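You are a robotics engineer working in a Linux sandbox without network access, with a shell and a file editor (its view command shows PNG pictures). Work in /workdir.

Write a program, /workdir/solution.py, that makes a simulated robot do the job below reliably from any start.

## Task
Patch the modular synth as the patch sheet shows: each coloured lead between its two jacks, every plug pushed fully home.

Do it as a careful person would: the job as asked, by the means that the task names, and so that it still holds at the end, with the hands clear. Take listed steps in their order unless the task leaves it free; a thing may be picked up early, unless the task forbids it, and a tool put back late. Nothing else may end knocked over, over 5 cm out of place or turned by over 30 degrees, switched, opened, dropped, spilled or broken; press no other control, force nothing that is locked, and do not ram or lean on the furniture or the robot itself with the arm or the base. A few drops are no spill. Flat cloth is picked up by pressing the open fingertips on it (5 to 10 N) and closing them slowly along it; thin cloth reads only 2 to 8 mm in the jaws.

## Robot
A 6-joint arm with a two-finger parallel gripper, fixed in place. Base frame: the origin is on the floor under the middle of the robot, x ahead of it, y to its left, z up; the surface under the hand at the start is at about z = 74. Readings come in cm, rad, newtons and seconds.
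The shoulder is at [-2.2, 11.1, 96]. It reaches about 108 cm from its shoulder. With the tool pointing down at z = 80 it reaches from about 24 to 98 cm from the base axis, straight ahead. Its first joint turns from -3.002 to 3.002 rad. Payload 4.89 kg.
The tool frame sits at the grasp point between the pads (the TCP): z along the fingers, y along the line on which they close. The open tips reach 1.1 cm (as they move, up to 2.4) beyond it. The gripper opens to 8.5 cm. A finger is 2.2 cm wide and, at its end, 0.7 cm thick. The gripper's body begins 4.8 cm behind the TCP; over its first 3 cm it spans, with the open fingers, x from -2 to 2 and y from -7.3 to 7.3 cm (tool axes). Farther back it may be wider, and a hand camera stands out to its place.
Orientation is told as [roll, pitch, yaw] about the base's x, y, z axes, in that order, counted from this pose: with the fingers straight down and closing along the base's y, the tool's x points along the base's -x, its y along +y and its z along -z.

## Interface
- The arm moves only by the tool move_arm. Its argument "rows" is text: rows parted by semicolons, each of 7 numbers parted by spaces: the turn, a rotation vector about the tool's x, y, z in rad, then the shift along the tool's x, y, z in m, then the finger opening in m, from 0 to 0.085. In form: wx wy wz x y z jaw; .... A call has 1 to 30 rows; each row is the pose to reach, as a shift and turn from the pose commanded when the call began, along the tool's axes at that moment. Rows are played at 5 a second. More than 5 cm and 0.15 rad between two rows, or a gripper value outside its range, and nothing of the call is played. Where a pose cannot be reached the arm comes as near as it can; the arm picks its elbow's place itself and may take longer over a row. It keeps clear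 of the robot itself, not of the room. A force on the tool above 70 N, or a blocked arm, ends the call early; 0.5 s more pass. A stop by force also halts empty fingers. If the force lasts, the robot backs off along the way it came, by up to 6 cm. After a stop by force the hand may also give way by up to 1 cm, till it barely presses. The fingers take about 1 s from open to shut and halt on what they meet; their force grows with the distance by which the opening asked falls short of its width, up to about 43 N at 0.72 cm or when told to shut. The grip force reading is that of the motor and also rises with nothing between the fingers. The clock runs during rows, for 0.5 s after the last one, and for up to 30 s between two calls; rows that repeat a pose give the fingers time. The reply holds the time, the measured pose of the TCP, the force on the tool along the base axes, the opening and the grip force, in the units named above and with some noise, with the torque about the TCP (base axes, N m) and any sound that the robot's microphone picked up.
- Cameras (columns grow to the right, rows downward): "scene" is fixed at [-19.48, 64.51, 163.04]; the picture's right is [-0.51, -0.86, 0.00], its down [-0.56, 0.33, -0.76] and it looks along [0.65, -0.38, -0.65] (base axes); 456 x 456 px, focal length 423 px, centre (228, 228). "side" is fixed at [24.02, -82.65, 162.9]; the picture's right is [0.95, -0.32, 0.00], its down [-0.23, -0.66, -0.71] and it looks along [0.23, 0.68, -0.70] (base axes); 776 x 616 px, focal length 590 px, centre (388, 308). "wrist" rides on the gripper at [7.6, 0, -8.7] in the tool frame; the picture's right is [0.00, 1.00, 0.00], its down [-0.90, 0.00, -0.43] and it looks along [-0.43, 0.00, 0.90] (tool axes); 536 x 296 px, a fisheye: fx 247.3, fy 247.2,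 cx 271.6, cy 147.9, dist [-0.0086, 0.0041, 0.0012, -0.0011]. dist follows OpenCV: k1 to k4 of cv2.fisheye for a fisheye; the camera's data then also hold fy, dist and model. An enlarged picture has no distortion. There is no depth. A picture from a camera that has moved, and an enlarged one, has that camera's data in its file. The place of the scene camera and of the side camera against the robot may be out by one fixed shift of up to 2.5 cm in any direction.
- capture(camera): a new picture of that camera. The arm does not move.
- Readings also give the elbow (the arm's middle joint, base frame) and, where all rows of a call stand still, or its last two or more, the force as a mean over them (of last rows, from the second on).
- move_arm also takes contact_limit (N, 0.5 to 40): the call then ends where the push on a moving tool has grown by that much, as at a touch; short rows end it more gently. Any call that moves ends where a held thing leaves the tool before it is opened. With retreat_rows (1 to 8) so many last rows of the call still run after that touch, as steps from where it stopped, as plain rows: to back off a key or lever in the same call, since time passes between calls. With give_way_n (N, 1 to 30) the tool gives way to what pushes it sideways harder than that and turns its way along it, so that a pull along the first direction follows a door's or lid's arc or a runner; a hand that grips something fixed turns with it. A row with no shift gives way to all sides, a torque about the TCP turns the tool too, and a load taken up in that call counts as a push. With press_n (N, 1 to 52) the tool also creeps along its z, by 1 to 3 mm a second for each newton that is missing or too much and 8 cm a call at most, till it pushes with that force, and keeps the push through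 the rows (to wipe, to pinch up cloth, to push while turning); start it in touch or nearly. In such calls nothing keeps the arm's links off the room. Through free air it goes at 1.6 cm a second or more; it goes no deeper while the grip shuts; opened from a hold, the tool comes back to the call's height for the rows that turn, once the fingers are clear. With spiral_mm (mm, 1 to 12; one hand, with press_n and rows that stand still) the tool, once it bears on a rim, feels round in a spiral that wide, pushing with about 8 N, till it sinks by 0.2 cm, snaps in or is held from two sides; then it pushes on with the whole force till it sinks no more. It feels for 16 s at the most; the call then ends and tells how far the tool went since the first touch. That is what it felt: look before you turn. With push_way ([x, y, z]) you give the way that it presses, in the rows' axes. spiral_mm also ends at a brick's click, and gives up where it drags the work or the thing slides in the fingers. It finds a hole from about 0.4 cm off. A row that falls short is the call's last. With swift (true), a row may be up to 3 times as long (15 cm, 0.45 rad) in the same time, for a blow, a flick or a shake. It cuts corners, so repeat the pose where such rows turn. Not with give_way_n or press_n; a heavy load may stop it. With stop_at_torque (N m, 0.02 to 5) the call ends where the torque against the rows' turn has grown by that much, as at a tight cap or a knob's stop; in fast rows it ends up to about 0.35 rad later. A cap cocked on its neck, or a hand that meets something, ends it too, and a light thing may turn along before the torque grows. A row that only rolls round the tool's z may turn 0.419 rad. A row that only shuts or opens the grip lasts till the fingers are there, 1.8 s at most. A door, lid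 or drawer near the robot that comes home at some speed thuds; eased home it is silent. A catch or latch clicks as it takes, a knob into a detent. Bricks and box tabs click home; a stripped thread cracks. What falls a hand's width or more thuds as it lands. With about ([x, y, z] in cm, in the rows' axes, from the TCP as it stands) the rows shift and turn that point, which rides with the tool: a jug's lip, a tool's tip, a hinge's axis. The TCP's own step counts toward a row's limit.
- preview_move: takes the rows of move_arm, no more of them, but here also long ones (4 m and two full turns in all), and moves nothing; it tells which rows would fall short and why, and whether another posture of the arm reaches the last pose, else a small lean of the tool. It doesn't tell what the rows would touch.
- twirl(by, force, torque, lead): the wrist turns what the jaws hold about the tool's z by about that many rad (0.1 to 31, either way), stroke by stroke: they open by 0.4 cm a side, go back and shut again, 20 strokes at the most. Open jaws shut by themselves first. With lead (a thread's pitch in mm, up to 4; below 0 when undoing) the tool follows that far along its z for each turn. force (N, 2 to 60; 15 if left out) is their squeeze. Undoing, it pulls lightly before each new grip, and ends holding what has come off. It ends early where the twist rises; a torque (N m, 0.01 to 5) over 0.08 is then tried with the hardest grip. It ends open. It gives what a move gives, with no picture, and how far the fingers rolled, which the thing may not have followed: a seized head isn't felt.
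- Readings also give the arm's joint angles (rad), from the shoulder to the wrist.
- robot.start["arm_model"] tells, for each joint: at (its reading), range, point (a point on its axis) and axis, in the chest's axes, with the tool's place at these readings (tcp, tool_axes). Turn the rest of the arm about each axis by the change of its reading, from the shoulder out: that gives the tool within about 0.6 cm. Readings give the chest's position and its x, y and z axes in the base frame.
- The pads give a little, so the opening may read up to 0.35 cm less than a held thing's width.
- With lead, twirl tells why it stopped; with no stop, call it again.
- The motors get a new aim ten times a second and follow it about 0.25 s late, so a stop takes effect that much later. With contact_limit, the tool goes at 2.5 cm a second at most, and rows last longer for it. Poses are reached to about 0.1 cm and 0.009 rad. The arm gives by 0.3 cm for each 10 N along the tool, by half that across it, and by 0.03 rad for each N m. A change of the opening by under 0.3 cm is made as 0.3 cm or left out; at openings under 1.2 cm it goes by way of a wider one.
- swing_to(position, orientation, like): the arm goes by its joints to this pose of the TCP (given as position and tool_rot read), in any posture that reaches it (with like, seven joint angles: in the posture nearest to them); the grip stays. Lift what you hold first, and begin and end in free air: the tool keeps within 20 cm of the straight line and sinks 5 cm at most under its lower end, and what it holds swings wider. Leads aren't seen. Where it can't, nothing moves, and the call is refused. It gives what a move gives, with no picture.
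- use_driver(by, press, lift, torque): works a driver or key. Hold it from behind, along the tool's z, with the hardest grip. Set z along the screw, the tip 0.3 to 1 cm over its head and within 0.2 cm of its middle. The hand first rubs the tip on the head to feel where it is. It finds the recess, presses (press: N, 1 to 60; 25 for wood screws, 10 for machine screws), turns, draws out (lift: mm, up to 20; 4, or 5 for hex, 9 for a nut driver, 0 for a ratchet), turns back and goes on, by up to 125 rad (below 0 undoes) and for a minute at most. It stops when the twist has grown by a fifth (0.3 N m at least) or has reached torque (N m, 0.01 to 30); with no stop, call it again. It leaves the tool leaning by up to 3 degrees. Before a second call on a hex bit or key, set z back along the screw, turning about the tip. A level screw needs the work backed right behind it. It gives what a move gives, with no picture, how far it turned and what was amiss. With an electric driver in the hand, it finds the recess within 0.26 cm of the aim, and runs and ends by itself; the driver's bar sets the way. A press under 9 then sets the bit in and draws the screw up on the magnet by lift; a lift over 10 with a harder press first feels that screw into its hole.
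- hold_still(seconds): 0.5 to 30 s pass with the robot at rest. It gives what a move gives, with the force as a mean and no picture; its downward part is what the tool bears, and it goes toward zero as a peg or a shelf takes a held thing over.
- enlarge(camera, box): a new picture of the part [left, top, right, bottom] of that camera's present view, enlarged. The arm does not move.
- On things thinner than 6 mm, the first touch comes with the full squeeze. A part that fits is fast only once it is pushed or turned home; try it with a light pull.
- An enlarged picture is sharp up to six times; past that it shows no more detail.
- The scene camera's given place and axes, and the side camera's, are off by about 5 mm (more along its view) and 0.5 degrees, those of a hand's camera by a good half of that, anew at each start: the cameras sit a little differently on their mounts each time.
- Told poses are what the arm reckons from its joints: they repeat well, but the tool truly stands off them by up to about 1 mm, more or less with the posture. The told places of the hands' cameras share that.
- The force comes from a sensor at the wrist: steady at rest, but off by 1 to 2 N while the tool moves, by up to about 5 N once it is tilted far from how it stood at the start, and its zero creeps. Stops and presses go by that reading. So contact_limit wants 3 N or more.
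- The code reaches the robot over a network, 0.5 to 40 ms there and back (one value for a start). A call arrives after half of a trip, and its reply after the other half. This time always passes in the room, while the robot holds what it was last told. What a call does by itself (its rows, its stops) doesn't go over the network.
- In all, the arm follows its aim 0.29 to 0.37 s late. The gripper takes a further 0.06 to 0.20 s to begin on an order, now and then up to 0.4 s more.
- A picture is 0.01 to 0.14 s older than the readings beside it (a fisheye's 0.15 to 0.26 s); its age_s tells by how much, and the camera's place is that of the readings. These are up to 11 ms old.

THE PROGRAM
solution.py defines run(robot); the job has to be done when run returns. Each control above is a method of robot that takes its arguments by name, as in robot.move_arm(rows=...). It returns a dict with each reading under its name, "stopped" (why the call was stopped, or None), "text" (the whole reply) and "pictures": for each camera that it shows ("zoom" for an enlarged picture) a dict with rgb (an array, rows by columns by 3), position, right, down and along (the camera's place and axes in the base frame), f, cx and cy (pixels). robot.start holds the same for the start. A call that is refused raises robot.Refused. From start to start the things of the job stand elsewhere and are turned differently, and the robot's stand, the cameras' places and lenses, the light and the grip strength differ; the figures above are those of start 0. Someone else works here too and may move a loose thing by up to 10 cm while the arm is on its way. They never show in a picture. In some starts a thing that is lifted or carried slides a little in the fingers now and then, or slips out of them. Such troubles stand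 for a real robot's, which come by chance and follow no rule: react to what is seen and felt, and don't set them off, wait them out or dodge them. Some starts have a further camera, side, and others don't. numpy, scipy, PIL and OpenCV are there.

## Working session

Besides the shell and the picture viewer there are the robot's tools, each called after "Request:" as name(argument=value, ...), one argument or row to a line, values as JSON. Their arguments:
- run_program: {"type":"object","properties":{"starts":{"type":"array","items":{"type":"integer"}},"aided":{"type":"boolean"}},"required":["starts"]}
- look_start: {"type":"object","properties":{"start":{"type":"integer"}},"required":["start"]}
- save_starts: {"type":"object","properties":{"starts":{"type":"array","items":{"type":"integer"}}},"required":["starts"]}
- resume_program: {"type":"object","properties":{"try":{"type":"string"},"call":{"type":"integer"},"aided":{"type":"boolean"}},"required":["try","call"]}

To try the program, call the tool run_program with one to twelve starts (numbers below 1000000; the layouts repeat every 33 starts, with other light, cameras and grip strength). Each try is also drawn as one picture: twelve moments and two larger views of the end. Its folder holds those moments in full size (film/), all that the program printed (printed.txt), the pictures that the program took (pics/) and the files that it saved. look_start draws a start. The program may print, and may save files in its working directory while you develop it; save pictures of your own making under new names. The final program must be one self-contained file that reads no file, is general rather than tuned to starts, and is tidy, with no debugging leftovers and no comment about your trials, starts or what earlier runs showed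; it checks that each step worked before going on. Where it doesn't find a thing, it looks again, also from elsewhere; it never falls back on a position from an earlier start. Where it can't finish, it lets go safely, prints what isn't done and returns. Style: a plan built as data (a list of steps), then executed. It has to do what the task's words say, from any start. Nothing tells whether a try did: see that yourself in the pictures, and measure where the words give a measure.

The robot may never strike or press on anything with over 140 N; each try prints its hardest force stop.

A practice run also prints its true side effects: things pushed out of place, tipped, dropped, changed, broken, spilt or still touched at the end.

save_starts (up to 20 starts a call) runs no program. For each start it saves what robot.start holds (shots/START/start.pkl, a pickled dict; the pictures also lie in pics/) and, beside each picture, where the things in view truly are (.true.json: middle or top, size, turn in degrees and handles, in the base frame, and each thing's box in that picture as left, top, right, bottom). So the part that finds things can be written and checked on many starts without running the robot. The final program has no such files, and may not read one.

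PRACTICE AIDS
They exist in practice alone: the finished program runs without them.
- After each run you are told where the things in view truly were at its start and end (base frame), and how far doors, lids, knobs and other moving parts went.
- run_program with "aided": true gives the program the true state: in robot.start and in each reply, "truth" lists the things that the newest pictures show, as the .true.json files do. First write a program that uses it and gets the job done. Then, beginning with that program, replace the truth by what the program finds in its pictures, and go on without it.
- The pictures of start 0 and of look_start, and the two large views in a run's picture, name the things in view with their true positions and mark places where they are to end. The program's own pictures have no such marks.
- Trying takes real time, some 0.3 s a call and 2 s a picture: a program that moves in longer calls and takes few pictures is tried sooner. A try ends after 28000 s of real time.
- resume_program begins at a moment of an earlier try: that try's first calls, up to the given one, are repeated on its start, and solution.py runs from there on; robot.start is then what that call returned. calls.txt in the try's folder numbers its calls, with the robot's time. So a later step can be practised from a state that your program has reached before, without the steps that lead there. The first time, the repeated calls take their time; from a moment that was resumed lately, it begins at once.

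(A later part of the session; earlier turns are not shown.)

```bash
cd /workdir && sed -n 1,553p solution.py
```

```text
"""Patches a modular synth as its patch sheet shows.

The hand camera finds the synth, reads the sheet and finds the loose plugs. Each plug is then taken by its barrel,
felt into its jack, twisted home and measured against the panel. Lengths are in cm, angles in rad, forces in N.
"""
import functools
import itertools
from collections import Counter, namedtuple

import cv2
import numpy as np
from scipy import ndimage
from scipy.optimize import least_squares, linear_sum_assignment
from scipy.spatial import cKDTree
from scipy.spatial.distance import cdist
from scipy.spatial.transform import Rotation

UP = np.array([0.0, 0.0, 1.0])
TOOL_DOWN = np.diag([-1.0, 1.0, -1.0])
TABLE_Z, BOARD_Z = 74.0, 74.9
SYNTH_TOP_Z = 88.0
TOP_LENGTH, TOP_DEPTH = 43.0, 10.0
JACKS, JACK_PITCH, JACK_BELOW_TOP = 16, 2.65, 3.3
PANEL_GREY = (1.01, 1.0, 0.98)


def unit(v):
    v = np.asarray(v, float)
    return v / np.linalg.norm(v, axis=-1, keepdims=True)


def heading(angle):
    return np.array([np.cos(angle), np.sin(angle), 0.0])


def bearing(v):
    return np.arctan2(v[1], v[0])


def wrap(angle):
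    return (angle + np.pi) % (2 * np.pi) - np.pi


def tool_axes(yaw, lean=0.0):
    """Fingers down, camera trailing the heading yaw; lean tips the fingers forward along it."""
    return Rotation.from_euler("yz", [-lean, yaw]).as_matrix() @ TOOL_DOWN


def headroom(rgb):
    """How much of a colour cast shows at each brightness: it fades out toward white."""
    return 1 - (rgb / 255) ** 3


def without_cast(picture, cast):
    rgb = picture["rgb"] / (1 + (cast - 1) * headroom(picture["rgb"]))
    return picture | {"rgb": np.round(np.minimum(rgb, 255)).astype(np.uint8)}


class View:
    """A picture with its camera, optionally corrected by a mounting error (shift, turn)."""

    def __init__(self, picture, mount=None):
        self.picture = picture
        self.rgb = picture["rgb"]
        self.position = np.array(picture["position"], float)
        self.axes = np.column_stack([picture["right"], picture["down"], picture["along"]])
        if mount is not None:
            self.position = self.position + self.axes @ mount[:3]
            self.axes = self.axes @ Rotation.from_rotvec(mount[3:]).as_matrix()
        self.focal = np.array([picture["f"], picture.get("fy", picture["f"])])
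        self.centre = np.array([picture["cx"], picture["cy"]]) - 0.5
        self.dist = picture["dist"] if picture.get("model") == "fisheye" else None

    def project(self, points):
        q = (np.asarray(points, float) - self.position) @ self.axes
        if self.dist is None:
            return self.centre + self.focal * q[..., :2] / np.maximum(q[..., 2:], 1e-3)
        radius = np.hypot(q[..., :1], q[..., 1:2]) + 1e-9
        angle = np.arctan2(radius, q[..., 2:])
        bent = angle * (1 + sum(k * angle ** (2 * i + 2) for i, k in enumerate(self.dist)))
        return self.centre + self.focal * bent * q[..., :2] / radius

    def ray(self, pixels):
        xy = (np.asarray(pixels, float) - self.centre) / self.focal
        return unit(np.concatenate([xy, np.ones_like(xy[..., :1])], -1)) @ self.axes.T

    def sample(self, points, image=None):
        """The picture's values at a grid of points in space, and where it shows them."""
        image = self.rgb if image is None else image
        uv = self.project(points).astype(np.float32)
        height, width = image.shape[:2]
        seen = (uv[..., 0] >= 0) & (uv[..., 0] <= width - 1) & (uv[..., 1] >= 0) & (uv[..., 1] <= height - 1)
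        return cv2.remap(image, uv[..., 0], uv[..., 1], cv2.INTER_LINEAR, borderMode=cv2.BORDER_REPLICATE), seen


def grid(origin, across, down, width, height, step):
    """Points on a plane, as an image whose columns run along `across` and rows along `down`."""
    columns, rows = np.meshgrid(np.arange(0, width, step), np.arange(0, height, step))
    return np.asarray(origin, float) + columns[..., None] * np.asarray(across) + rows[..., None] * np.asarray(down)


class Panel:
    """The synth's front: the middle of the jack row and the way into the jacks."""

    def __init__(self, middle, yaw):
        self.middle, self.yaw = np.array(middle, float), yaw
        self.inward = heading(yaw)
        self.right = heading(yaw - np.pi / 2)

    def point(self, right, out, up=0.0):
        return self.middle + right * self.right - out * self.inward + up * UP

    def local(self, points):
        offset = np.asarray(points) - self.middle
        return np.stack([offset @ self.right, -offset @ self.inward, offset[..., 2]], -1)

    def offset(self, jack):
        return (jack - (JACKS - 1) / 2) * JACK_PITCH

    def jack(self, jack, out=0.0):
        return self.point(self.offset(jack), out)


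def synth_candidates(views, count):
    """Rough panel poses, best first, from the synth's dark top against the bright bench."""
    points = grid([-60, -120, SYNTH_TOP_Z], [1, 0, 0], [0, 1, 0], 190, 240, 1.0)
    total, weight = np.zeros(points.shape[:2]), np.zeros(points.shape[:2])
    for view in views:
        smooth = cv2.GaussianBlur(view.rgb, (0, 0), 1.0).astype(np.float32)
        rgb, seen = view.sample(points, smooth)
        value = rgb.max(-1)
        colourful = (value - rgb.min(-1)) / (value + 20)
        bright = np.percentile(smooth.max(-1), 75)
        total += seen * np.clip((0.75 - value / bright) * 6, 0, 1) * np.clip((0.4 - colourful) * 6, 0, 1)
        weight += seen
    reach = np.hypot(points[..., 0], points[..., 1])
    dark = ((total + 0.4) / (weight + 1)).astype(np.float32)
    x, y = np.meshgrid(np.arange(-32, 33), np.arange(-32, 33))
    yaws = np.radians(np.arange(0, 180, 2))
    scores = []
    for yaw in yaws:
        depth, length = np.abs(x * np.cos(yaw) + y * np.sin(yaw)), np.abs(y * np.cos(yaw) - x * np.sin(yaw))
        outside = np.maximum(depth - TOP_DEPTH / 2, length - TOP_LENGTH / 2)
        top, rim = np.clip(0.5 - outside, 0, 1), np.clip(outside, 0, 1) * np.clip(6 - outside, 0, 1)
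        score = cv2.filter2D(dark, -1, (top / top.sum() - rim / rim.sum()).astype(np.float32))
        scores.append(np.where((reach > 46) & (reach < 105), score, -1))
    best, best_yaw = np.max(scores, 0), np.argmax(scores, 0)
    panels = []
    for _ in range(count):
        cell = np.unravel_index(best.argmax(), best.shape)
        centre, yaw = points[cell], yaws[best_yaw[cell]]
        if heading(yaw) @ centre < 0:
            yaw -= np.pi
        panels.append(Panel(centre - heading(yaw) * TOP_DEPTH / 2 - JACK_BELOW_TOP * UP, yaw))
        best[np.linalg.norm(points - centre, axis=-1) < 15] = -1
    return panels


def peak_offset(scores, row, column):
    """Where, as columns and rows from that cell, a parabola through its neighbours has its top."""
    lines = scores[row, column - 1:column + 2], scores[row - 1:row + 2, column]
    return np.array([(after - before) / (2 * (2 * peak - before - after) + 1e-9) for before, peak, after in lines])


def jack_spots(view, panel, step, span=8.0):
    """Pixels where the view shows a ring round a dark hole, with their match scores."""
    half = JACKS * JACK_PITCH / 2 + span
    points = grid(panel.point(-half, 0, span), panel.right, -UP, 2 * half, 2 * span, step)
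    grey = cv2.cvtColor(view.rgb, cv2.COLOR_RGB2GRAY).astype(np.float32)
    front, seen = view.sample(points, cv2.GaussianBlur(grey, (0, 0), 0.7))
    size = int(0.5 / step)
    radius = np.hypot(*np.meshgrid(*[np.arange(-size, size + 1) * step] * 2))
    ring = np.clip((radius - 0.21) / (2 * step) + 0.5, 0, 1).astype(np.float32)
    disc = (radius < 0.44).astype(np.float32)
    kernel = disc * (ring - (ring * disc).sum() / disc.sum())
    mean = cv2.filter2D(front, -1, disc / disc.sum())
    spread = np.sqrt(np.maximum(cv2.filter2D(front ** 2, -1, disc / disc.sum()) - mean ** 2, 0) + 9)
    match = cv2.filter2D(front, -1, kernel) / (spread * np.sqrt(disc.sum() * (kernel ** 2).sum()))
    match *= ndimage.minimum_filter(seen, 2 * size + 1, mode="constant")
    spots, scores = [], []
    for row, column in np.argwhere((match > 0.72) & (match == ndimage.maximum_filter(match, size))):
        spots.append(points[row, column] + step * peak_offset(match, row, column) @ [panel.right, -UP])
        scores.append(match[row, column])
    return np.reshape(spots, (-1, 3)), np.array(scores)


def fit_panel(sightings, panel, free_mount=False):
    """Least squares over (picture, jack numbers, pixels); gives the panel, the camera's mounting and the rms miss."""
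    def unpack(x):
        return Panel(x[:3], x[3]), (x[4:] if free_mount else None)

    def misses(x):
        trial, mount = unpack(x)
        parts = []
        for picture, jacks, pixels in sightings:
            view = View(picture, mount)
            places = trial.middle + np.outer(trial.offset(jacks), trial.right)
            reach = np.linalg.norm(places - view.position, axis=1, keepdims=True)
            parts.append(((view.project(places) - pixels) / view.focal * reach).ravel())
        return np.concatenate(parts)

    def residuals(x):
        prior = x[4:] / np.repeat([0.3, 0.006], 3) * 0.03 if free_mount else []
        return np.concatenate([misses(x), prior])

    first = np.concatenate([panel.middle, [panel.yaw], np.zeros(6 * free_mount)])
    best = least_squares(residuals, first, loss="soft_l1", f_scale=0.05, x_scale="jac").x
    return *unpack(best), np.sqrt(np.mean(misses(best) ** 2))


def jack_rows(points, tolerance):
    """(which points, their jack numbers) for each row among the points that runs from a first to a last jack."""
    for first in points:
        for last in points[points[:, 0] > first[0] + 20 * tolerance]:
            along = unit(last - first)
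            in_line = np.abs((points - first) @ [-along[1], along[0]]) < tolerance
            row = np.flatnonzero(in_line & (points[:, 0] >= first[0]) & (points[:, 0] <= last[0]))
            if len(row) <= 0.7 * JACKS:
                continue
            row = row[np.argsort(points[row, 0])]
            gaps = np.diff(points[row, 0])
            steps = np.round(gaps / max(np.median(gaps), tolerance))
            if steps.min() < 1 or steps.sum() != JACKS - 1:
                continue
            jacks = np.concatenate([[0], np.cumsum(steps)]).astype(int)
            uneven = np.polyval(np.polyfit(jacks, points[row, 0], 2), jacks) - points[row, 0]
            if np.abs(uneven).max() < 0.2 * np.median(gaps):
                yield row, jacks


def find_jack_row(view, panel):
    """The panel from one view of the whole row of jacks, or None."""
    spots, _ = jack_spots(view, panel, 0.07)
    rows = list(jack_rows(panel.local(spots)[:, [0, 2]], 0.2))
    if not rows:
        return None
    row, jacks = max(rows, key=lambda entry: len(entry[0]))
    found, _, miss = fit_panel([(view.picture, jacks, view.project(spots[row]))], panel)
    return found if miss < 0.08 and abs(found.middle[2] - panel.middle[2]) < 4 else None


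def colour_cast(view, panel):
    """The gains of red, green and blue that tint the panel's grey modules in this view."""
    points = grid(panel.point(-20, 0, 2.5), panel.right, -UP, 40, 10, 0.1)
    rgb, seen = view.sample(points, cv2.GaussianBlur(view.rgb, (0, 0), 1.5))
    grey = rgb[seen & (rgb.max(-1) > 90) & (rgb.max(-1) < 230)].astype(float)
    return 1 + np.median((grey / grey[:, 1:2] / PANEL_GREY - 1) / headroom(grey), axis=0)


def sight_jacks(view, panel, tolerance):
    """(picture, jack numbers, pixels) for the jacks that the view shows near their expected places."""
    spots, scores = jack_spots(view, panel, 0.03, span=tolerance + 0.6)
    local = panel.local(spots)
    jacks = np.round(local[:, 0] / JACK_PITCH + (JACKS - 1) / 2)
    miss = np.column_stack([local[:, 0] - panel.offset(jacks), local[:, 2]])
    good = (np.linalg.norm(miss, axis=1) < tolerance) & (jacks >= 0) & (jacks < JACKS) & (scores > 0.8)
    if good.any():
        good &= np.linalg.norm(miss - np.median(miss[good], axis=0), axis=1) < 0.35
    return view.picture, jacks[good], view.project(spots[good])


class PanelPrint:
    """The lettering above the jacks, by which the synth is followed while its jacks fill up."""

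    STEP, HALF_LENGTH, LOW, HIGH, PATCH = 0.05, 21.0, 0.6, 3.0, 3.0

    def __init__(self, views, panel):
        images, seen = zip(*[self.front(view, panel, 0.0) for view in views])
        rights = np.arange(images[0].shape[1]) * self.STEP - self.HALF_LENGTH
        nearness = [mask / (1 + np.abs(rights - panel.local(view.position)[0])) for view, mask in zip(views, seen)]
        self.image = np.choose(np.argmax(nearness, 0), images)

    def front(self, view, panel, margin):
        corner = panel.point(-self.HALF_LENGTH - margin, 0, self.HIGH + margin)
        size = 2 * (self.HALF_LENGTH + margin) - self.STEP / 2, self.HIGH - self.LOW + 2 * margin - self.STEP / 2
        grey = np.log(cv2.cvtColor(view.rgb, cv2.COLOR_RGB2GRAY).astype(np.float32) + 40)
        image, seen = view.sample(grid(corner, panel.right, -UP, *size, self.STEP), grey)
        return cv2.GaussianBlur(image, (0, 0), 1.2) - cv2.GaussianBlur(image, (0, 0), 6), seen

    def matches(self, view, panel, margin):
        """Places on the panel (right, up) and the rays along which the view sees them."""
        image, seen = self.front(view, panel, margin)
        width, spare = round(self.PATCH / self.STEP), round(2 * margin / self.STEP)
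        places, found = [], []
        for column in range(0, self.image.shape[1] - width + 1, width // 2):
            window = slice(column, column + width + spare)
            if not seen[seen.shape[0] // 2, window][spare // 2:spare // 2 + width].all():
                continue
            score = cv2.matchTemplate(image[:, window], self.image[:, column:column + width], cv2.TM_CCOEFF_NORMED)
            row, across = np.unravel_index(score.argmax(), score.shape)
            if score.max() > 0.6 and 0 < row < spare and 0 < across < spare:
                shift = (peak_offset(score, row, across) + [across, row]) * self.STEP - margin
                places.append([column * self.STEP + self.PATCH / 2 - self.HALF_LENGTH, (self.LOW + self.HIGH) / 2])
                found.append(panel.point(places[-1][0] + shift[0], 0, places[-1][1] - shift[1]))
        return np.reshape(places, (-1, 2)), unit(np.reshape(found, (-1, 3)) - view.position)

    def follow(self, views, panel):
        """The panel as it stands in these views, or None if its lettering is not near the place given."""
        for margin in (2.0, 0.4):
            sightings = [(view.position, *self.matches(view, panel, margin)) for view in views]

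            def moved(x):
                return Panel(panel.point(x[0], x[1]), panel.yaw + x[2])

            def misses(x):
                trial = moved(x)
                return np.vstack([np.cross(trial.middle + places @ [trial.right, UP] - eye, rays)
                                  for eye, places, rays in sightings])

            change = np.zeros(3)
            for scale in (0.3, 0.03):
                change = least_squares(lambda x: np.append(misses(x), x * [0.003, 0.003, 0.5]), change, loss="cauchy",
                                       f_scale=scale, x_scale=[1, 1, 0.05]).x
            agreed = np.linalg.norm(misses(change), axis=1) < 0.08 + margin / 10
            if agreed.sum() < max(4, 0.6 * len(agreed)):
                return None
            panel = moved(change)
        return panel

    def search(self, view, panel):
        """The panel, if the view shows its lettering anywhere within a hand's width of the place given."""
        moves = itertools.product(np.arange(-12, 13, 3), np.arange(-12, 13, 2), np.radians(np.arange(-24, 25, 6)))
        trials = [Panel(panel.point(right, out), panel.yaw + turn) for right, out, turn in moves]
        trials.sort(key=lambda trial: -len(self.matches(view, trial, 2.0)[0]))
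        return next(filter(None, (self.follow([view], trial) for trial in trials[:10])), None)


# Colours as red, green and blue against the strongest of the three.
COLOURS = {
    "blue": (0.35, 0.59, 1.0), "yellow": (1.0, 0.87, 0.2), "green": (0.48, 1.0, 0.48), "red": (1.0, 0.27, 0.23),
    "orange": (1.0, 0.58, 0.19), "purple": (0.78, 0.45, 1.0), "pink": (1.0, 0.62, 0.74),
}
BENCH_COLOURS = [(1.0, 0.85, 0.64), (1.0, 0.9, 0.72), (1.0, 0.96, 0.86), (0.97, 1.0, 0.93), (0.88, 0.95, 1.0)]
SHADED_WOOD = (1.0, 0.8, 0.53)
COLOUR_STEP = 3
EDGE_SOFT = 15
CONTRASTS = np.array([[1.5, 0.0, 0.15], [-1.5, 1.0, 0.15], [0.0, -1.0, 0.15]])

# A plug along its axis, counted from the barrel's front face: pin, barrel, then a tapering sleeve.
PIN_LENGTH, BARREL_LENGTH, BARREL_RADIUS = 1.4, 2.6, 0.475
SLEEVE_LENGTH, SLEEVE_RADII, CABLE_RADIUS = 1.1, (0.39, 0.27), 0.2


class Plug:
    """The middle of the barrel's front face and the way the pin points."""

    def __init__(self, face, axis):
        self.face, self.axis = np.array(face, float), unit(axis)
        self.yaw, self.rise = bearing(self.axis), np.arcsin(self.axis[2])
        self.middle = self.at(-BARREL_LENGTH / 2)

    def at(self, along):
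        return self.face + np.multiply.outer(along, self.axis)


@functools.cache
def colour_tables():
    """For each lead colour, a table over RGB: 1 where a pixel looks like it in any light, 0 where it doesn't."""
    size = 255 // COLOUR_STEP + 1

    def distances(tints, darkest, brightest, sheen=0.0):
        shades = np.ones((size,) * 3, bool)
        light = np.arange(darkest, brightest)[:, None]
        for tint in np.array(tints):
            for white in np.linspace(0, sheen, 16):
                rgb = light * (tint + white * np.clip(light / 200, 1, 2) * (1 - tint))
                shades[tuple((np.minimum(rgb, 253) // COLOUR_STEP).astype(int).T)] = False
        return COLOUR_STEP * ndimage.distance_transform_edt(shades).astype(np.float32)

    def nearer(own, other):
        tolerance = 10 + 0.2 * COLOUR_STEP * np.indices(own.shape).max(0)
        margin = np.clip(0.5 + (other - own) / (other + own + 6), 0, 1)
        return (margin * np.clip(2 - 1.5 * own / tolerance, 0, 1)).astype(np.float32)

    away = {name: distances([tint], 35, 450 if name == "pink" else 330, 0.17) for name, tint in COLOURS.items()}
    bench = np.minimum(distances(BENCH_COLOURS, 0, 340), distances([SHADED_WOOD], 0, 230))
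    tables = {name: nearer(own, np.min([bench] + [away[rival] for rival in away if rival != name], 0))
              for name, own in away.items()}
    return tables | {None: nearer(np.min(list(away.values()), 0), bench)}


def colour_map(view, colour=None):
    """How much each pixel looks like the lead of that colour (or like any lead), blurred rim included."""
    shades = tuple(np.moveaxis(cv2.GaussianBlur(view.rgb, (0, 0), 0.6) // COLOUR_STEP, -1, 0))
    tables = colour_tables()
    return np.minimum(tables[None][shades], cv2.dilate(tables[colour][shades], np.ones((3, 3), np.uint8)))


def plan_view(view, colour, points):
    """At a grid of points: how much they look like the colour, and the sharp edges there as double-angle vectors."""
    evidence, seen = view.sample(points, colour_map(view, colour))
    tints = view.sample(points, cv2.GaussianBlur(view.rgb, (0, 0), 0.6))[0] @ CONTRASTS
    sharp = cv2.GaussianBlur(tints, (0, 0), 0.5) - cv2.GaussianBlur(tints, (0, 0), 2.0)
    down, across = np.gradient(sharp, axis=(0, 1))
    edges = ((across + 1j * down) ** 2).sum(-1)
    edges /= np.abs(edges) + EDGE_SOFT
    return np.dstack([evidence, edges.real, edges.imag]).astype(np.float32) * seen[..., None]


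def spot_plugs(view, colour, centre, size, height):
    """(score, plug) for each plug of that colour lying level at about that height, best first."""
    step = 0.08
    points = grid([centre[0] - size / 2, centre[1] - size / 2, height], [1, 0, 0], [0, 1, 0], size, size, step)
    plan = plan_view(view, colour, points)
    share, around = cv2.blur(plan[..., 0], (13, 13)), cv2.blur(plan[..., 0], (41, 41))
    cells = np.argwhere((share > 0.15) & (around < 0.65))[:, ::-1]
    if len(cells) == 0:
        return []
    cells = cells[np.argsort((around - share)[cells[:, 1], cells[:, 0]])[:30000]].astype(np.float32)

    def read(alongs, asides, yaw):
        """The mean of the colour, and of the edges that run along the heading, at those places on a plug."""
        places = np.add.outer(alongs, 1j * np.array(asides)).ravel() * np.exp(1j * yaw) / step
        probes = cells[:, None] + np.column_stack([places.real, places.imag]).astype(np.float32)
        level, *edge = cv2.reduce(cv2.remap(plan, probes, None, cv2.INTER_LINEAR), 1, cv2.REDUCE_AVG)[:, 0].T
        return level, -edge[0] * np.cos(2 * yaw) - edge[1] * np.sin(2 * yaw)

    yaws = np.radians(np.arange(0, 360, 5))
    barrel, pin = np.linspace(-1.0, 1.0, 5), [1.7, 2.0, 2.3]
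    scores = []
    for yaw in yaws:
        edges = [read(barrel, [BARREL_RADIUS], yaw)[1], read(barrel, [-BARREL_RADIUS], yaw)[1],
                 read([-1.7, -1.9, -2.1], [-0.33, 0.33], yaw)[1], read(pin, [-0.16, 0.16], yaw)[1],
                 -read([1.3, 1.4], [-0.3, 0.3], yaw)[1]]
        shape = 0.7 * np.mean(edges, 0) + 0.3 * np.min(edges[:2], 0)
        flanks = [read(barrel, [aside], yaw)[0] for aside in (-0.3, 0.3)]
        neck = read([-1.6, -2.0, -2.4, -2.8], [0], yaw)[0]
        outside = np.max([read(np.subtract(pin, 0.1), [-0.3, 0, 0.3], yaw)[0],
                          *[read(np.linspace(-2.4, 1, 5), [aside], yaw)[0] for aside in (-0.72, 0.72)]], 0)
        tinted = np.clip(np.minimum(np.mean(flanks, 0), 0.25 + 2 * neck) - outside, 0, 1)
        solid = np.clip(np.min([*flanks, neck], 0) - outside, 0, 1)
        scores.append(0.7 * shape * np.sqrt(tinted) + 0.3 * solid)
    best, best_yaw = np.max(scores, 0), yaws[np.argmax(scores, 0)]
    places, found = points[0, 0] + step * np.pad(cells, ((0, 0), (0, 1))), []
    while best.max() > 0.1 and len(found) < 6:
        index = best.argmax()
        axis = heading(best_yaw[index])
        found.append((best[index], Plug(places[index] + axis * BARREL_LENGTH / 2, axis)))
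        best[np.linalg.norm(places - places[index], axis=1) < 0.9] = 0
    return found


def outline(plug, eye):
    """Points on the plug's outline as seen from the eye, and the outward direction at each."""
    sight = unit(plug.middle - eye)
    side = unit(np.cross(plug.axis, sight))
    ahead = unit(np.cross(sight, side))
    barrel = np.linspace(-0.25, 0.25 - BARREL_LENGTH, 8)
    sleeve = np.linspace(0.35, 0.85, 3)
    along = np.concatenate([barrel, -BARREL_LENGTH - sleeve * SLEEVE_LENGTH])
    radii = np.concatenate([np.full(8, BARREL_RADIUS), np.interp(sleeve, [0, 1], SLEEVE_RADII)])
    points = [plug.at(along) + sign * radii[:, None] * side for sign in (1, -1)]
    normals = [np.tile(sign * side, (len(along), 1)) for sign in (1, -1)]
    bulge = np.cross(side, plug.axis)
    bulge *= np.sign(bulge @ ahead)
    across = np.array([-0.7, -0.6, -0.5, 0.5, 0.6, 0.7])[:, None]
    points.append(plug.face + BARREL_RADIUS * (across * side + np.sqrt(1 - across ** 2) * bulge))
    normals.append(np.tile(ahead, (len(across), 1)))
    return np.vstack(points), np.vstack(normals)


def edge_offsets(view, evidence, points, normals, reach):
    """How far out along each normal there is a sharp edge, best one that the colour ends at, and how clear it is."""
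    step = 0.015
    offsets = np.arange(-reach - 0.2, reach + 0.2, step)
    probes = points[:, None] + offsets[None, :, None] * normals[:, None]
    tints = view.sample(probes)[0] @ CONTRASTS

    def slope(profile, blur):
        return ndimage.gaussian_filter1d(profile, blur / step, axis=1, order=1) * blur / step * np.sqrt(2 * np.pi)

    fine, coarse = (np.linalg.norm(slope(tints, blur), axis=2) for blur in (0.035, 0.1))
    sharp = np.maximum(fine - 0.35 * coarse, 0)
    ending = np.maximum(-slope(view.sample(probes, evidence)[0], 0.06), 0)
    strength = sharp / (sharp + 15) * (0.4 + ending) * (np.abs(offsets) <= reach)
    peak = (strength * (1 - 0.3 * np.abs(offsets) / reach)).argmax(1)
    weight = (sharp * (np.abs(offsets - offsets[peak, None]) < 0.08)) ** 3
    return (weight * offsets).sum(1) / (weight.sum(1) + 1e-12), strength.max(1)


def fit_plug(views, colour, plug, reaches=(0.3, 0.2, 0.15, 0.12)):
    """Fit the plug's outline to several views; gives the plug and, for each view, the share of it that matched."""
    maps = [colour_map(view, colour) for view in views]
    for reach in reaches:
        side = unit(np.cross(UP, plug.axis))
        lift = np.cross(plug.axis, side)
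        edges = []
        for view, evidence in zip(views, maps):
            points, normals = outline(plug, view.position)
            offsets, clarity = edge_offsets(view, evidence, points, normals, reach)
            rays = unit(points + offsets[:, None] * normals - view.position)
            edges.append((view.position, rays, normals, clarity > 0.1))

        def moved(x):
            axis = unit(plug.axis + x[3] * side + x[4] * lift)
            return Plug(plug.middle + x[:3] + axis * BARREL_LENGTH / 2, axis)

        def misses(x):
            parts = []
            for eye, rays, normals, clear in edges:
                points = outline(moved(x), eye)[0] - eye
                parts.append(((points - rays * (points * rays).sum(1)[:, None]) * normals).sum(1) * clear)
            return np.array(parts)

        change = least_squares(lambda x: np.append(misses(x), x * [0.02, 0.02, 0.02, 0.05, 0.05]), np.zeros(5),
                               loss="cauchy", f_scale=reach / 5).x
        matched = (np.abs(misses(change)) < 0.06) & [edge[3] for edge in edges]
        plug = moved(change)
    return plug, matched.mean(1)


def plug_contrast(view, evidence, plug):
    """How clearly the view shows the plug's outline just there."""
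    return np.sqrt(edge_offsets(view, evidence, *outline(plug, view.position), 0.03)[1]).mean()


def has_colour(views, plug, colour):
    """Whether much of the plug is of that colour, and less of it of any other."""
    shades = []
    for view in views:
        points, normals = outline(plug, view.position)
        shades.append(view.sample(np.stack([points - depth * normals for depth in (0.12, 0.25, 0.4)]))[0])
    shades = tuple(np.reshape(shades, (-1, 3)).T // COLOUR_STEP)
    shares = {name: colour_tables()[name][shades].mean() for name in COLOURS}
    return shares[colour] >= max(0.12, *shares.values())


def place_plugs(views, colour, centre, size):
    """The plugs of that colour, lying at about the centre's height, that a pair of views agrees on; best first."""
    maps = [colour_map(view, colour) for view in views]

    def clearest(index, faces, axis):
        trials = [Plug(face, axis) for face in faces]
        return max(trials, key=lambda trial: plug_contrast(views[index], maps[index], trial))

    guesses = [(score, first, guess) for first, view in enumerate(views)
               for score, guess in spot_plugs(view, colour, centre, size, centre[2])[:4] if score > 0.17]
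    fits = []
    for _, first, guess in sorted(guesses, key=lambda entry: -entry[0])[:6]:
        eye, side = views[first].position, np.cross(UP, guess.axis)
        guess = clearest(first, [guess.face + aside * side for aside in np.arange(-0.3, 0.31, 0.05)], guess.axis)
        sight, heights = guess.face - eye, centre[2] + np.arange(-1.4, 4, 0.1)
        guess = clearest(first - 1, [eye + sight * (z - eye[2]) / sight[2] for z in heights], guess.axis)
        fits.append(fit_plug(views, colour, guess))
    plugs = []
    for plug, matches in sorted(fits, key=lambda fit: -fit[1].mean()):
        new = all(np.linalg.norm(plug.middle - other.middle) > 0.9 and np.linalg.norm(
            np.cross(plug.middle - other.middle, other.axis)) > 0.6 for other in plugs)
        if matches.mean() > 0.86 and new and plug.middle[2] > TABLE_Z and has_colour(views, plug, colour):
            plugs.append(plug)
    return plugs
```

```bash
cd /workdir && sed -n 625,1180p solution.py
```

```text
            alike = all(cdist(*tints[pairs.T]).argmin(1) == np.arange(len(pairs)))
            if alike and np.ptp(tints[pairs], axis=-1).min() > 0.08:
                return {colour: jacks[pair].tolist() for colour, pair in zip(COLOURS, pairs)}
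    return None


CAMERA_PLACE = np.array([7.65, 0.0, -8.7])
CAMERA_LOOK = np.array([-0.43, 0.0, 0.903])
SHOULDER = np.array([6.0, 0.0, 96.0])
WRIST_LINKS = (13.3, 10.0, 24.2)
LONGEST_STRETCH, WRIST_RANGE = 80.6, 2.93
OPEN = 8.5


class Trouble(Exception):
    """A step did not work out."""


def stretch(position, axes):
    """How far the wrist stands from the shoulder, in the arm's plane, with the tool at that pose."""
    wrist = position - WRIST_LINKS[2] * axes[:, 2] - SHOULDER
    aside = heading(bearing(wrist) - np.arcsin(min(WRIST_LINKS[0] / np.hypot(*wrist[:2]), 1)) + np.pi / 2)
    return np.linalg.norm(wrist - WRIST_LINKS[1] * unit(np.cross(axes[:, 2], aside)) - WRIST_LINKS[0] * aside)


def reaching_axes(position, yaw, lean):
    """The tool's axes, tipped away from the robot as far as it takes to reach the position."""
    hinge = unit(np.cross(position - SHOULDER, UP))
    for tilt in np.radians(np.arange(0, 61, 1)):
        axes = Rotation.from_rotvec(tilt * hinge).as_matrix() @ tool_axes(yaw, lean)
        if stretch(position, axes) <= LONGEST_STRETCH:
            break
    return axes


def wrist_turn(position, yaw):
    """How far the hand is turned away from the arm's own direction."""
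    offset = position - SHOULDER
    return wrap(yaw - bearing(offset) + np.arcsin(min(WRIST_LINKS[0] / np.hypot(*offset[:2]), 1)))


class Hand:
    """Moves the gripper by position, heading and lean, and looks through its camera."""

    def __init__(self, robot):
        self.robot = robot
        self.mount, self.cast = np.zeros(6), np.ones(3)
        self.jaw = OPEN
        self.note(robot.start)
        self.yaw, self.lean = bearing(self.axes[:, 1]) - np.pi / 2, 0.0
        self.first_pose = self.position, self.axes

    def note(self, reply):
        self.reply = reply
        self.position = np.array(reply["position"], float)
        self.axes = Rotation.from_euler("xyz", reply["tool_rot"]).as_matrix() @ TOOL_DOWN
        self.force = np.array(reply.get("mean force", reply["wrist_force"]), float)
        self.width = reply["grip_width"]
        return reply["stopped"]

    def send(self, rows, **options):
        """Play (turn, shift) rows given in the tool's axes; tells why the arm stopped early, if it did."""
        text = "; ".join(" ".join(f"{value:.6f}" for value in (*turn, *np.divide(shift, 100), self.jaw / 100))
                         for turn, shift in rows)
        return self.note(self.robot.move_arm(rows=text, **{name: value for name, value in options.items() if value}))

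    def route(self, goals, step, turn):
        """Poses along straight legs through the goals, turning the way that the wrist's range allows."""
        corners = [np.array([*self.position, wrist_turn(self.position, self.yaw), self.lean])]
        corners += [np.array([*position, wrist_turn(position, yaw), lean]) for position, yaw, lean in goals]
        poses = []
        for start, end in zip(corners, corners[1:]):
            change = end - start
            count = int(np.ceil(max(np.linalg.norm(change[:3]) / step, np.hypot(*change[3:]) / turn, 0.1)))
            for between in np.linspace(start, end, count + 1)[1:]:
                poses.append((between[:3], between[3] - wrist_turn(between[:3], 0.0), between[4]))
        return poses

    def through(self, goals, step=4.0, turn=0.11, settle=2, **options):
        """Go through (position, yaw, lean) goals; tells why the arm stopped early, if it did."""
        poses = self.route(goals, step, turn)
        poses += poses[-1:] * settle
        while poses:
            rows, last = [], Rotation.identity()
            while poses and len(rows) < 30:
                position, yaw, lean = poses[0]
                wanted = Rotation.from_matrix(self.axes.T @ reaching_axes(position, yaw, lean))
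                change = (last.inv() * wanted).as_rotvec()
                part = min(1.0, 0.14 / (np.linalg.norm(change) + 1e-9))
                last = last * Rotation.from_rotvec(part * change)
                rows.append((last.as_rotvec(), (position - self.position) @ self.axes))
                if part == 1.0:
                    poses.pop(0)
            stopped = self.send(rows, **options)
            self.yaw, self.lean = yaw, lean
            if not stopped and np.linalg.norm(self.position - position) > 0.9:
                stopped = "the arm fell short"
            if stopped:
                self.yaw = bearing(self.axes[:, 1]) - np.pi / 2
                self.lean = np.arcsin(np.clip(-self.axes[2, 0], -1, 1))
                return stopped
        return None

    def go(self, position, yaw=None, lean=None, **options):
        """Go to one pose, swerving outward where the arm would meet the robot's own body."""
        goal = position, self.yaw if yaw is None else yaw, self.lean if lean is None else lean
        stopped = self.through([goal], **options)
        for _ in range(3):
            if stopped and "robot's body" in self.reply["text"]:
                detour = self.position + 10 * heading(bearing(self.position - SHOULDER))
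                stopped = self.through([(detour, self.yaw, self.lean), goal], **options)
        return stopped

    def nudge(self, shift, rows=1, **options):
        """Shift the aim, whatever the arm has given under load, and let the force settle."""
        parts = [*np.arange(1, rows + 1) / rows, 1, 1]
        return self.send([(np.zeros(3), part * np.asarray(shift) @ self.axes) for part in parts], **options)

    def twist(self, shift, pivot, angle):
        """Shift the aim while rolling to and fro about the line along the tool's x through the pivot."""
        swings = [0.5, 1, 1, 0.3, -0.4, -1, -1, -0.3, 0.4, 1, 1, 0.3, -0.4, -1, -1, -0.5, 0, 0, 0]
        rows = []
        for index, swing in enumerate(swings):
            roll = Rotation.from_rotvec([swing * angle, 0, 0])
            rows.append((roll.as_rotvec(), pivot - roll.apply(pivot) + min((index + 3) / 14, 1) * shift @ self.axes))
        return self.send(rows)

    def set_jaw(self, opening):
        self.jaw = opening
        return self.nudge(np.zeros(3))

    def aim_camera(self, target, distance, yaw, lean):
        """The pose from which the camera looks straight at the target."""
        axes = tool_axes(yaw, lean)
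        return target - axes @ (CAMERA_PLACE + distance * CAMERA_LOOK), yaw, lean

    def look(self):
        return View(self.robot.capture(camera="wrist")["pictures"]["wrist"], self.mount)

    def zoom(self, points):
        """An enlarged picture that holds the points."""
        lens = View(self.robot.start["pictures"]["wrist"], self.mount)
        position, axes = self.first_pose
        pixels = lens.project(position + (np.asarray(points) - self.position) @ self.axes @ axes.T)
        size = lens.rgb.shape[1::-1]
        low = np.clip(pixels.min(0), 0, np.subtract(size, 30))
        high = np.clip(pixels.max(0), low + 30, size)
        box = [int(round(value)) for value in (*low, *high)]
        picture = self.robot.enlarge(camera="wrist", box=box)["pictures"]["zoom"]
        return View(without_cast(picture, self.cast), self.mount)


FINGERTIP, FINGER_HALF_WIDTH = 2.39, 1.1
GRIP_BEHIND_FACE, GRIP_BELOW_TCP = 1.55, 2.0
APPROACH_JAW, RELEASE_JAW = 2.2, 1.6
HOVER_Z, LOW_HANG_Z, HIGH_HANG_Z = 98.0, 118.0, 127.0
BENCH_SPOTS = (-46, 0, 46)
LANE_LENGTH, LANE_END = 24.0, 40.5
EASY_REACH, LOOK_REACH = 88.0, 98.0
HOME_GAP = 0.045
SNAG_FORCE, EASY_PUSH, FIRM_PUSH = 8.0, 8.5, 11.5
TWIST = np.radians(12)
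SLANTS = np.radians([0, 5, 10, 12.5, 15, -5, -10, -15, 17.5, 20, 22.5, 25])
PROBES = [(0, 0), (0.2, 0), (-0.2, 0), (0.05, -0.18), (0.05, 0.18), (0.42, 0), (-0.42, 0)]
STEADY, CROWDED, ATTEMPTS = 4, 100, 6

# Corners of the nearly shut gripper and of its camera, in the tool's axes.
GRIPPER = np.array([(x, sign * y, z) for sign in (-1, 0, 1) for xs, y, zs in [
    ((-1.3, 1.3), 2.0, (2.4, 0.0)), ((-2.0, 2.0), 4.2, (-2.5,)), ((-2.0, 2.0), 7.0, (-5.0, -9.0)),
    ((-4.5, 4.5), 3.5, (-8.0, -14.0)), ((7.0, 10.5), 2.5, (-6.0, -11.0))] for x in xs for z in zs])

Grasp = namedtuple("Grasp", "position yaw lean")


class Crowded(Trouble):
    """Another lead is in the way, and had better be patched first."""


def square(centre, half):
    return [centre + [a, b, 0] for a in (-half, half) for b in (-half, half)]


def at_height(position, z):
    return np.array([position[0], position[1], z])


def span(position):
    """How far out from the shoulder the position is, seen from above."""
    return np.linalg.norm((position - SHOULDER)[:2])


def grasp_at(point, yaw, lean, rise, below):
    """The pose that has the point between the pads, with the fingers' lowest corner that far below it."""
    slant = lean - rise
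    depth = FINGERTIP - (below - FINGER_HALF_WIDTH * abs(np.sin(slant))) / np.cos(slant)
    return Grasp(point - depth * tool_axes(yaw, lean)[:, 2], yaw, lean)


def plug_grasp(plug, slant):
    return grasp_at(plug.at(-GRIP_BEHIND_FACE), plug.yaw, plug.rise + slant, plug.rise, 0.39)


class Patcher:
    """Finds the synth and the leads, and plugs them in."""

    def __init__(self, robot):
        self.robot, self.hand = robot, Hand(robot)
        self.panel = self.lettering = None
        self.patches = {}
        self.places = {}
        self.gaps = {}
        self.presses, self.failed_grips = Counter(), Counter()
        self.inspected, self.postponed = set(), set()
        self.reached_for = []
        self.grip = None
        self.aim = 0.0

    # Looking

    def rise(self, height=HOVER_Z):
        if self.hand.position[2] < height - 0.5:
            self.hand.go(at_height(self.hand.position, height))

    def look_from(self, pose, points):
        """An enlarged picture of the points from that pose, reached from above with open fingers."""
        self.rise(min(pose[0][2], HOVER_Z))
        self.hand.jaw = OPEN
        self.hand.go(*pose, settle=STEADY)
        return self.hand.zoom(points)

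    def look_down(self, target, half, yaw, height, shifts):
        """Enlarged pictures of the target from above, one for each sideways shift of the camera."""
        eye = at_height(target, max(target[2] + height, 102.0)) - 0.22 * height * heading(yaw)
        places = eye + sorted(shifts, key=lambda shift: -shift @ (self.hand.position - target))
        places -= tool_axes(yaw) @ CAMERA_PLACE
        places -= max(max(map(span, places)) - LOOK_REACH, 0) * heading(bearing(target - SHOULDER))
        return [self.look_from((place, yaw, 0.0), square(target, half)) for place in places]

    def find_synth(self):
        hand = self.hand
        views = [View(picture) for name, picture in self.robot.start["pictures"].items() if name != "wrist"]
        self.rise(HIGH_HANG_Z)
        likeliest = np.clip(bearing(synth_candidates(views, 1)[0].middle - SHOULDER), -0.85, 0.85)
        for way, count in ((likeliest, 1), (0.0, 2), (0.8, 3), (-0.8, 4)):
            hand.go(at_height(SHOULDER + 44 * heading(way), HIGH_HANG_Z), way, 0.25)
            picture = hand.look().picture
            views.append(View(picture | {"rgb": picture["rgb"][:int(picture["cy"] + 0.14 * picture["f"])]}))
            for guess in synth_candidates(views, count):
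                for distance, lean in ((36, 0.52), (42, 0.62)):
                    view = self.look_from(hand.aim_camera(guess.middle, distance, guess.yaw, lean),
                                          [guess.point(right, 0, up) for right in (-28, 0, 28) for up in (-6, 6)])
                    panel = find_jack_row(view, guess)
                    if panel and self.measure_panel(view, panel):
                        return
        raise Trouble("the synth was not found")

    def measure_panel(self, view, panel):
        """Fix the jacks' places, and the hand camera's mounting with them, from views all round."""
        hand = self.hand
        sightings = [sight_jacks(view, panel, 0.5)]
        for right, distance, turn, lean in [(-14, 22, 0, 30), (0, 22, 0, 30), (14, 22, 0, 30), (12, 20, -45, 15),
                                            (14, 17, 0, 0), (0, 17, 0, 0), (-14, 17, 0, 0), (-12, 20, 45, 15)]:
            hand.go(*hand.aim_camera(panel.point(right, 0), distance, panel.yaw + np.radians(turn), np.radians(lean)),
                    settle=STEADY)
            view = hand.zoom([panel.point(right + aside, 0, up) for aside in (-8.5, 8.5) for up in (-1, 2)])
            sightings.append(sight_jacks(view, panel, 1.2))
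            if len(sightings[-1][1]) < 2 and len(sightings) <= 4:
                return False
            panel = fit_panel(sightings, panel)[0]
        panel, mount, miss = fit_panel(sightings, panel, free_mount=True)
        for tolerance in (1.2, 0.5):
            sightings = [sight_jacks(View(picture, mount), panel, tolerance) for picture, _, _ in sightings]
            panel, mount, miss = fit_panel(sightings, panel, free_mount=True)
        if miss > 0.05 or sum(len(jacks) >= 2 for _, jacks, _ in sightings) < 7:
            return False
        self.panel, hand.mount = panel, mount
        hand.cast = colour_cast(View(sightings[0][0], mount), panel)
        self.lettering = PanelPrint([View(picture, mount) for picture, _, _ in sightings[1:4]], panel)
        return True

    def follow_panel(self, views):
        """Bring the panel's pose up to date; tells whether the views showed it."""
        trials = (Panel(self.panel.point(0, out), self.panel.yaw) for out in (0.0, -0.7, 0.7))
        panel = next(filter(None, (self.lettering.follow(views, trial) for trial in trials)), None)
        self.panel = panel or self.panel
        return panel is not None

    def find_panel_again(self):
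        last = self.panel
        for distance, right in ((34, 0), (40, -8), (40, 8)):
            view = self.look_from(self.hand.aim_camera(last.point(right, 0), distance, last.yaw, 0.5),
                                  [last.point(right + aside, 0, up) for aside in (-28, 0, 28) for up in (-6, 6)])
            panel = self.lettering.search(view, last)
            if panel:
                self.panel = panel
                return
        raise Trouble("the synth is not where it was")

    def read_sheet(self):
        panel = self.panel
        for right, up, out in ((0, 28, 0), (-10, 26, 0), (10, 26, 0), (0, 24, 10), (-20, 30, 5), (20, 30, 5)):
            for aside in (0, -12, 12):
                view = self.look_from((panel.point(right, out, up), panel.yaw, np.radians(42)),
                                      [panel.point(aside + across, -35, z) for across in (-25, 25) for z in (-5, 20)])
                self.patches = read_patches(view, panel.right) or {}
                if len(self.patches) == len(COLOURS):
                    return
        raise Trouble("the patch sheet could not be read")

    def bench_guesses(self, right, out, turn, colours, detailed=False):
        """(score, colour, plug) for what may be loose plugs round that place on the bench, best first."""
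        panel = self.panel
        centre, yaw = at_height(panel.point(right, out), BOARD_Z), panel.yaw + turn
        pose = self.hand.aim_camera(centre + 4 * heading(yaw), 46, yaw, -0.15)
        guesses = []
        for middle, half in [(corner, 14) for corner in square(centre, 12)] if detailed else [(centre, 24)]:
            view = self.look_from(pose, square(middle, half))
            guesses += [(score, colour, plug) for colour in colours
                        for score, plug in spot_plugs(view, colour, middle, 2.6 * half, BOARD_Z)
                        if self.on_bench(view, colour, plug) and has_colour([view], plug, colour)]
        return sorted(guesses, key=lambda guess: -guess[0])

    def on_bench(self, view, colour, plug):
        """Whether the view shows the bench at the plug's place, and not the synth or a plug in one of its jacks."""
        right, out, up = self.panel.local(np.linspace(plug.middle, view.position, 80)).T
        hidden = (np.abs(right) < 22.5) & (out > -TOP_DEPTH - 0.5) & (out < 0.3) & (up < JACK_BELOW_TOP)
        for jack in self.patches[colour]:
            if self.gaps.get(jack) is not None:
                hidden |= np.linalg.norm([right - self.panel.offset(jack), out - 1.5, up], axis=0) < 1.8
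        return abs(right[0]) < 80 and -30 < out[0] < 21 and not hidden.any()

    def survey(self):
        """Note roughly where each lead's plugs lie."""
        scores = dict.fromkeys(self.patches, 0.0)
        looks = [(False, right) for right in BENCH_SPOTS] + [(True, right) for right in reversed(BENCH_SPOTS)]
        for detailed, right in looks:
            unsure = [colour for colour in scores if scores[colour] < 0.35 or not detailed]
            for score, colour, plug in self.bench_guesses(right, 0, 0.0, unsure, detailed) if unsure else []:
                if score > scores[colour]:
                    scores[colour], self.places[colour] = score, self.panel.local(plug.middle)[:2]

    def close_look(self, colour, guess):
        """The plugs of that colour near the guess, and the pair of views that shows them."""
        turn = np.clip(wrist_turn(guess.middle, guess.yaw), -2.6, 2.6)
        yaw = turn - wrist_turn(guess.middle, 0.0)
        across = unit(np.cross(UP, guess.axis))
        views = self.look_down(guess.middle, 7, yaw, 29, [6 * across, -6 * across])
        plugs = place_plugs(views, colour, guess.middle, 16)
        return plugs, views

    def confirm(self, colour, guesses, most):
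        """Look closely at the best guesses till a plug turns up that can be taken; failing that, the nearest plugs."""
        tried, found = [], []
        for score, _, guess in guesses:
            if score > 0.17 and len(tried) < most and all(np.linalg.norm(guess.middle - other) > 5 for other in tried):
                tried.append(guess.middle)
                plugs, views = self.close_look(colour, guess)
                if any(self.slants(plug) for plug in plugs):
                    return plugs, views
                if plugs:
                    found.append((plugs, views))
        return min(found, key=lambda entry: min(span(plug.middle) for plug in entry[0]), default=([], []))

    def find_plugs(self, colour, search):
        """Look for a lead's loose plugs where it was last seen, then from other sides, then at the places to search."""
        last = [self.places[colour]] if colour in self.places else []
        looks = [(place, turn, detailed) for places, turn, detailed in [
            (last, 0.0, False), (last, 0.0, True), (search, 0.0, False), (last, 1.2, True), (last, -1.2, True),
            (search, 0.0, True)] for place in places]
        for (right, out), turn, detailed in looks:
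            guesses = self.bench_guesses(np.clip(right, -52, 52), np.clip(out, -6, 6), turn, [colour], detailed)
            plugs, views = self.confirm(colour, guesses, 3 if detailed else 2)
            if plugs:
                self.places[colour] = self.panel.local(plugs[0].middle)[:2]
                return plugs, views
        return [], []

    def inspect(self, jack):
        """Measure how far from home the plugs in and around that jack are; None stands for an empty jack."""
        if jack in self.inspected:
            return
        for again in (False, True):
            middle = np.clip(jack, 1, JACKS - 2)
            views = self.look_down(self.panel.jack(middle, 1.0), 7, self.panel.yaw, 20,
                                   [4 * self.panel.right, -4 * self.panel.right])
            if self.follow_panel(views):
                break
            if again:
                raise Trouble("the panel's lettering does not show")
            self.find_panel_again()
        for colour, ends in self.patches.items():
            for end in ends:
                if abs(end - middle) <= 1:
                    self.gaps[end] = jack_gap(views, colour, self.panel.jack(end), self.panel.inward)
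                    self.inspected.add(end)

    # Taking hold

    def possible(self, grasp):
        """Whether the arm reaches the grasp with the gripper clear of the synth and of the plugs in it."""
        axes = tool_axes(grasp.yaw, grasp.lean)
        corners = grasp.position + GRIPPER @ axes.T
        right, out, _ = self.panel.local(corners).T
        front = np.where(corners[:, 2] < self.panel.middle[2] + 2, 4.5, 0.7)
        hits = (np.abs(right) < 23) & (out > -TOP_DEPTH - 1.5) & (out < front) & (corners[:, 2] < SYNTH_TOP_Z - 0.1)
        hits |= (GRIPPER[:, 2] < 0) & (corners[:, 2] < BOARD_Z + 1.2)
        return (not hits.any() and abs(wrist_turn(grasp.position, grasp.yaw)) < WRIST_RANGE
                and stretch(grasp.position + 0.5 * UP, axes) < LONGEST_STRETCH)

    def slants(self, plug):
        """The slants of the fingers at which the plug can be taken, best first."""
        return [slant for slant in SLANTS if self.possible(plug_grasp(plug, slant))]

    def crowding(self, grasp, leads, radius):
        """How many points of leads lie where the fingers come down."""
        x, y, z = ((leads - grasp.position) @ tool_axes(grasp.yaw, grasp.lean)).T
        beside = (np.abs(y) > radius + 0.3) & (np.abs(y) < APPROACH_JAW / 2 + 0.8)
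        return np.sum(beside & (np.abs(x) < FINGER_HALF_WIDTH) & (z < FINGERTIP) & (z > -4))

    def choose_plug(self, plugs, views, crowded_too):
        """The plug that is easiest to take, the fingers' slant to it and whether leads lie close by; or None."""
        options = []
        for plug in plugs:
            slants = self.slants(plug)
            if slants:
                grasp = plug_grasp(plug, slants[0])
                crowding = self.crowding(grasp, lead_points(views, None, plug.middle, 3), BARREL_RADIUS)
                if crowded_too or crowding < CROWDED:
                    misses = sum(np.linalg.norm(plug.middle - place) < 0.7 for place in self.reached_for)
                    cost = abs(slants[0]) + crowding / 100 + 3 * misses + span(grasp.position) / 1000
                    options.append((cost, plug, slants[0], crowding >= CROWDED))
        return min(options, key=lambda option: option[0])[1:] if options else None

    def come_over(self, grasp, height, jaw=APPROACH_JAW):
        """Bring the narrowed fingers straight down to that height over the grasp."""
        self.rise()
        self.hand.jaw = jaw
        self.inspected.clear()
        position, yaw, lean = grasp
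        stopped = (self.hand.go(at_height(position, max(HOVER_Z, position[2] + height)), yaw, lean, step=3.0, settle=1)
                   or self.hand.go(position + height * UP, yaw, lean, step=3.0, settle=STEADY))
        if stopped:
            raise Trouble(stopped)

    def feel_down(self, grasp, spare, lift):
        """Lower the fingers to the grasp, or to just above what they meet first; gives how far short they stopped."""
        hand = self.hand
        position, yaw, lean = grasp
        if hand.go(position + 0.9 * UP, yaw, lean, step=1.0, contact_limit=6):
            raise Trouble("something is under the fingers")
        stopped = hand.go(position - spare * UP, yaw, lean, step=0.15, contact_limit=4)
        short = hand.position[2] - position[2]
        sprung = 0.0 if stopped else short + spare
        hand.go(position + (max(short + lift, 0.15 - spare) + sprung) * UP, yaw, lean)
        return short

    def take(self, colour, views, plug, slant, crowded):
        """Make sure from close above that the plug still lies there, and take it by its barrel."""
        self.reached_for.append(plug.middle)
        self.come_over(plug_grasp(plug, slant), 6.0)
        view = self.hand.zoom(square(plug.middle, 3))
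        here, matches = fit_plug([view], colour, plug)
        if matches[0] < 0.6 or not has_colour([view], here, colour):
            raise Trouble(f"the {colour} plug is no longer where it was seen")
        seen, _ = fit_plug([*views, view], colour, plug)
        if self.feel_down(plug_grasp(seen, slant), 0.3, 0.13) > (0.15 if crowded else 0.35):
            raise Crowded(f"something beside the {colour} plug is in the fingers' way")
        self.grip_plug(seen)

    def grip_plug(self, plug):
        """Shut the fingers on the plug and note where it sits in the tool's axes."""
        hand = self.hand
        hand.set_jaw(0.0)
        self.grip = Plug((plug.face - hand.position) @ hand.axes * [1, 0, 1], plug.axis @ hand.axes * [1, 0, 1])
        if not self.holds_plug():
            raise Trouble("the fingers did not close on a plug")

    def holds_plug(self):
        return abs(self.hand.width - 2 * BARREL_RADIUS) < 0.15

    def carry(self, goals, **options):
        stopped = self.hand.through(goals, **options)
        if stopped or not self.holds_plug():
            raise Trouble(stopped or "the plug has slipped")

    def rake(self, plug):
        """Draw a plug that lies out of reach nearer, with the fingertips set down beyond it."""
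        hand = self.hand
        yaw = -2.8 - wrist_turn(plug.middle, 0.0)
        beyond = 0.5 + (0.9 + abs(np.cos(yaw - plug.yaw))) / max(abs(np.sin(yaw - plug.yaw)), 0.4)
        corner = plug.at(-BARREL_LENGTH) - beyond * heading(yaw) - BARREL_RADIUS * UP
        for lean in -np.radians(np.arange(0, 55, 2)):
            position = corner - tool_axes(yaw, lean) @ [-FINGER_HALF_WIDTH, 0, FINGERTIP]
            if stretch(position + 3 * UP, tool_axes(yaw, lean)) < LONGEST_STRETCH:
                break
        self.come_over(Grasp(position, yaw, lean), 3.0, 0.6)
        touched = hand.go(position - 0.4 * UP, yaw, lean, step=0.3, contact_limit=4)
        if hand.position[2] < position[2] + 0.5:
            position = at_height(position, hand.position[2] + (0.2 if touched else 0.6))
        else:
            position = hand.position
        distance = span(corner) - EASY_REACH
        hand.through([(position + along * heading(yaw), yaw, lean) for along in (0, distance)],
                     step=1.0, contact_limit=10)
        hand.go(hand.position - 1.5 * heading(yaw) + 2 * UP, yaw, lean)

    def haul(self, colour, side):
        """Draw a lead by its cable onto the free end of the board, where its plugs can be taken."""
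        hand, panel = self.hand, self.panel
        right, out = self.places[colour]
        centre = at_height(panel.point(right, out), BOARD_Z + 1)
        centre += 7 * unit(at_height(SHOULDER, centre[2]) - centre)
        yaw = bearing(centre - SHOULDER)
        views = self.look_down(centre, 19, yaw, 40, [8 * heading(yaw + turn) for turn in (1.0, -1.0, np.pi)])
        leads = lead_points(views, None, centre, 22)
        options = []
        for middle, way in cable_pieces(lead_points(views, colour, centre, 22)):
            for yaw, lean in itertools.product((way, way + np.pi), np.radians([0, 10, 20, 30, 40])):
                grasp = grasp_at(middle, yaw, lean, 0.0, CABLE_RADIUS)
                if panel.local(middle)[1] < 19 and self.possible(grasp):
                    from_plug = np.linalg.norm(panel.local(middle)[:2] - (right, out))
                    cost = 3 * lean + self.crowding(grasp, leads, CABLE_RADIUS) / 10 - min(from_plug, 14) / 14
                    options.append((cost + abs(wrist_turn(middle, yaw)) / 10, grasp))
        if not options:
            raise Trouble(f"the {colour} lead cannot be reached")
        _, grasp = min(options, key=lambda option: option[0])
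        self.come_over(grasp, 5.0)
        self.feel_down(grasp, 1.2, 0.05)
        hand.set_jaw(0.0)
        if not 0.1 < hand.width < 1.1:
            raise Trouble("the fingers did not close on the cable")
        start = panel.local(hand.position)
        if abs(start[0]) > 32:
            side = np.sign(start[0])
            path = [(hand.position + 4 * UP, grasp.yaw, grasp.lean)]
        else:
            path = [(at_height(hand.position, HIGH_HANG_Z), grasp.yaw, 0.0),
                    (at_height(panel.point(side * 40, -8), HIGH_HANG_Z), grasp.yaw, 0.0),
                    (at_height(panel.point(side * 40, -8), 105), grasp.yaw, 0.0)]
        rest = at_height(panel.point(side * 31, 10), BOARD_Z + FINGERTIP + 1)
        stopped = hand.through(path + [(rest + 4 * UP, grasp.yaw, 0.0), (rest, grasp.yaw, 0.0)], step=2.0)
        self.places[colour] = (side * 38, 0)
        if stopped:
            raise Trouble(stopped)
        hand.set_jaw(APPROACH_JAW)

    def let_go(self, colour, jack):
        """Lay down beside the synth whatever the fingers hold, and lift the hand clear."""
        hand, panel = self.hand, self.panel
        holding = hand.jaw == 0 and hand.width > 0.1
        right, out, up = panel.local(hand.position)
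        if holding and abs(right) < 23 and out < 6 and abs(up) < 6:
            holding = not hand.nudge(-2.5 * panel.inward, rows=16, contact_limit=6)
        if holding and hand.position[2] > BOARD_Z + 4:
            side = np.sign(right if abs(right) > 23 else panel.offset(jack))
            self.places[colour] = (side * 29, 6)
```

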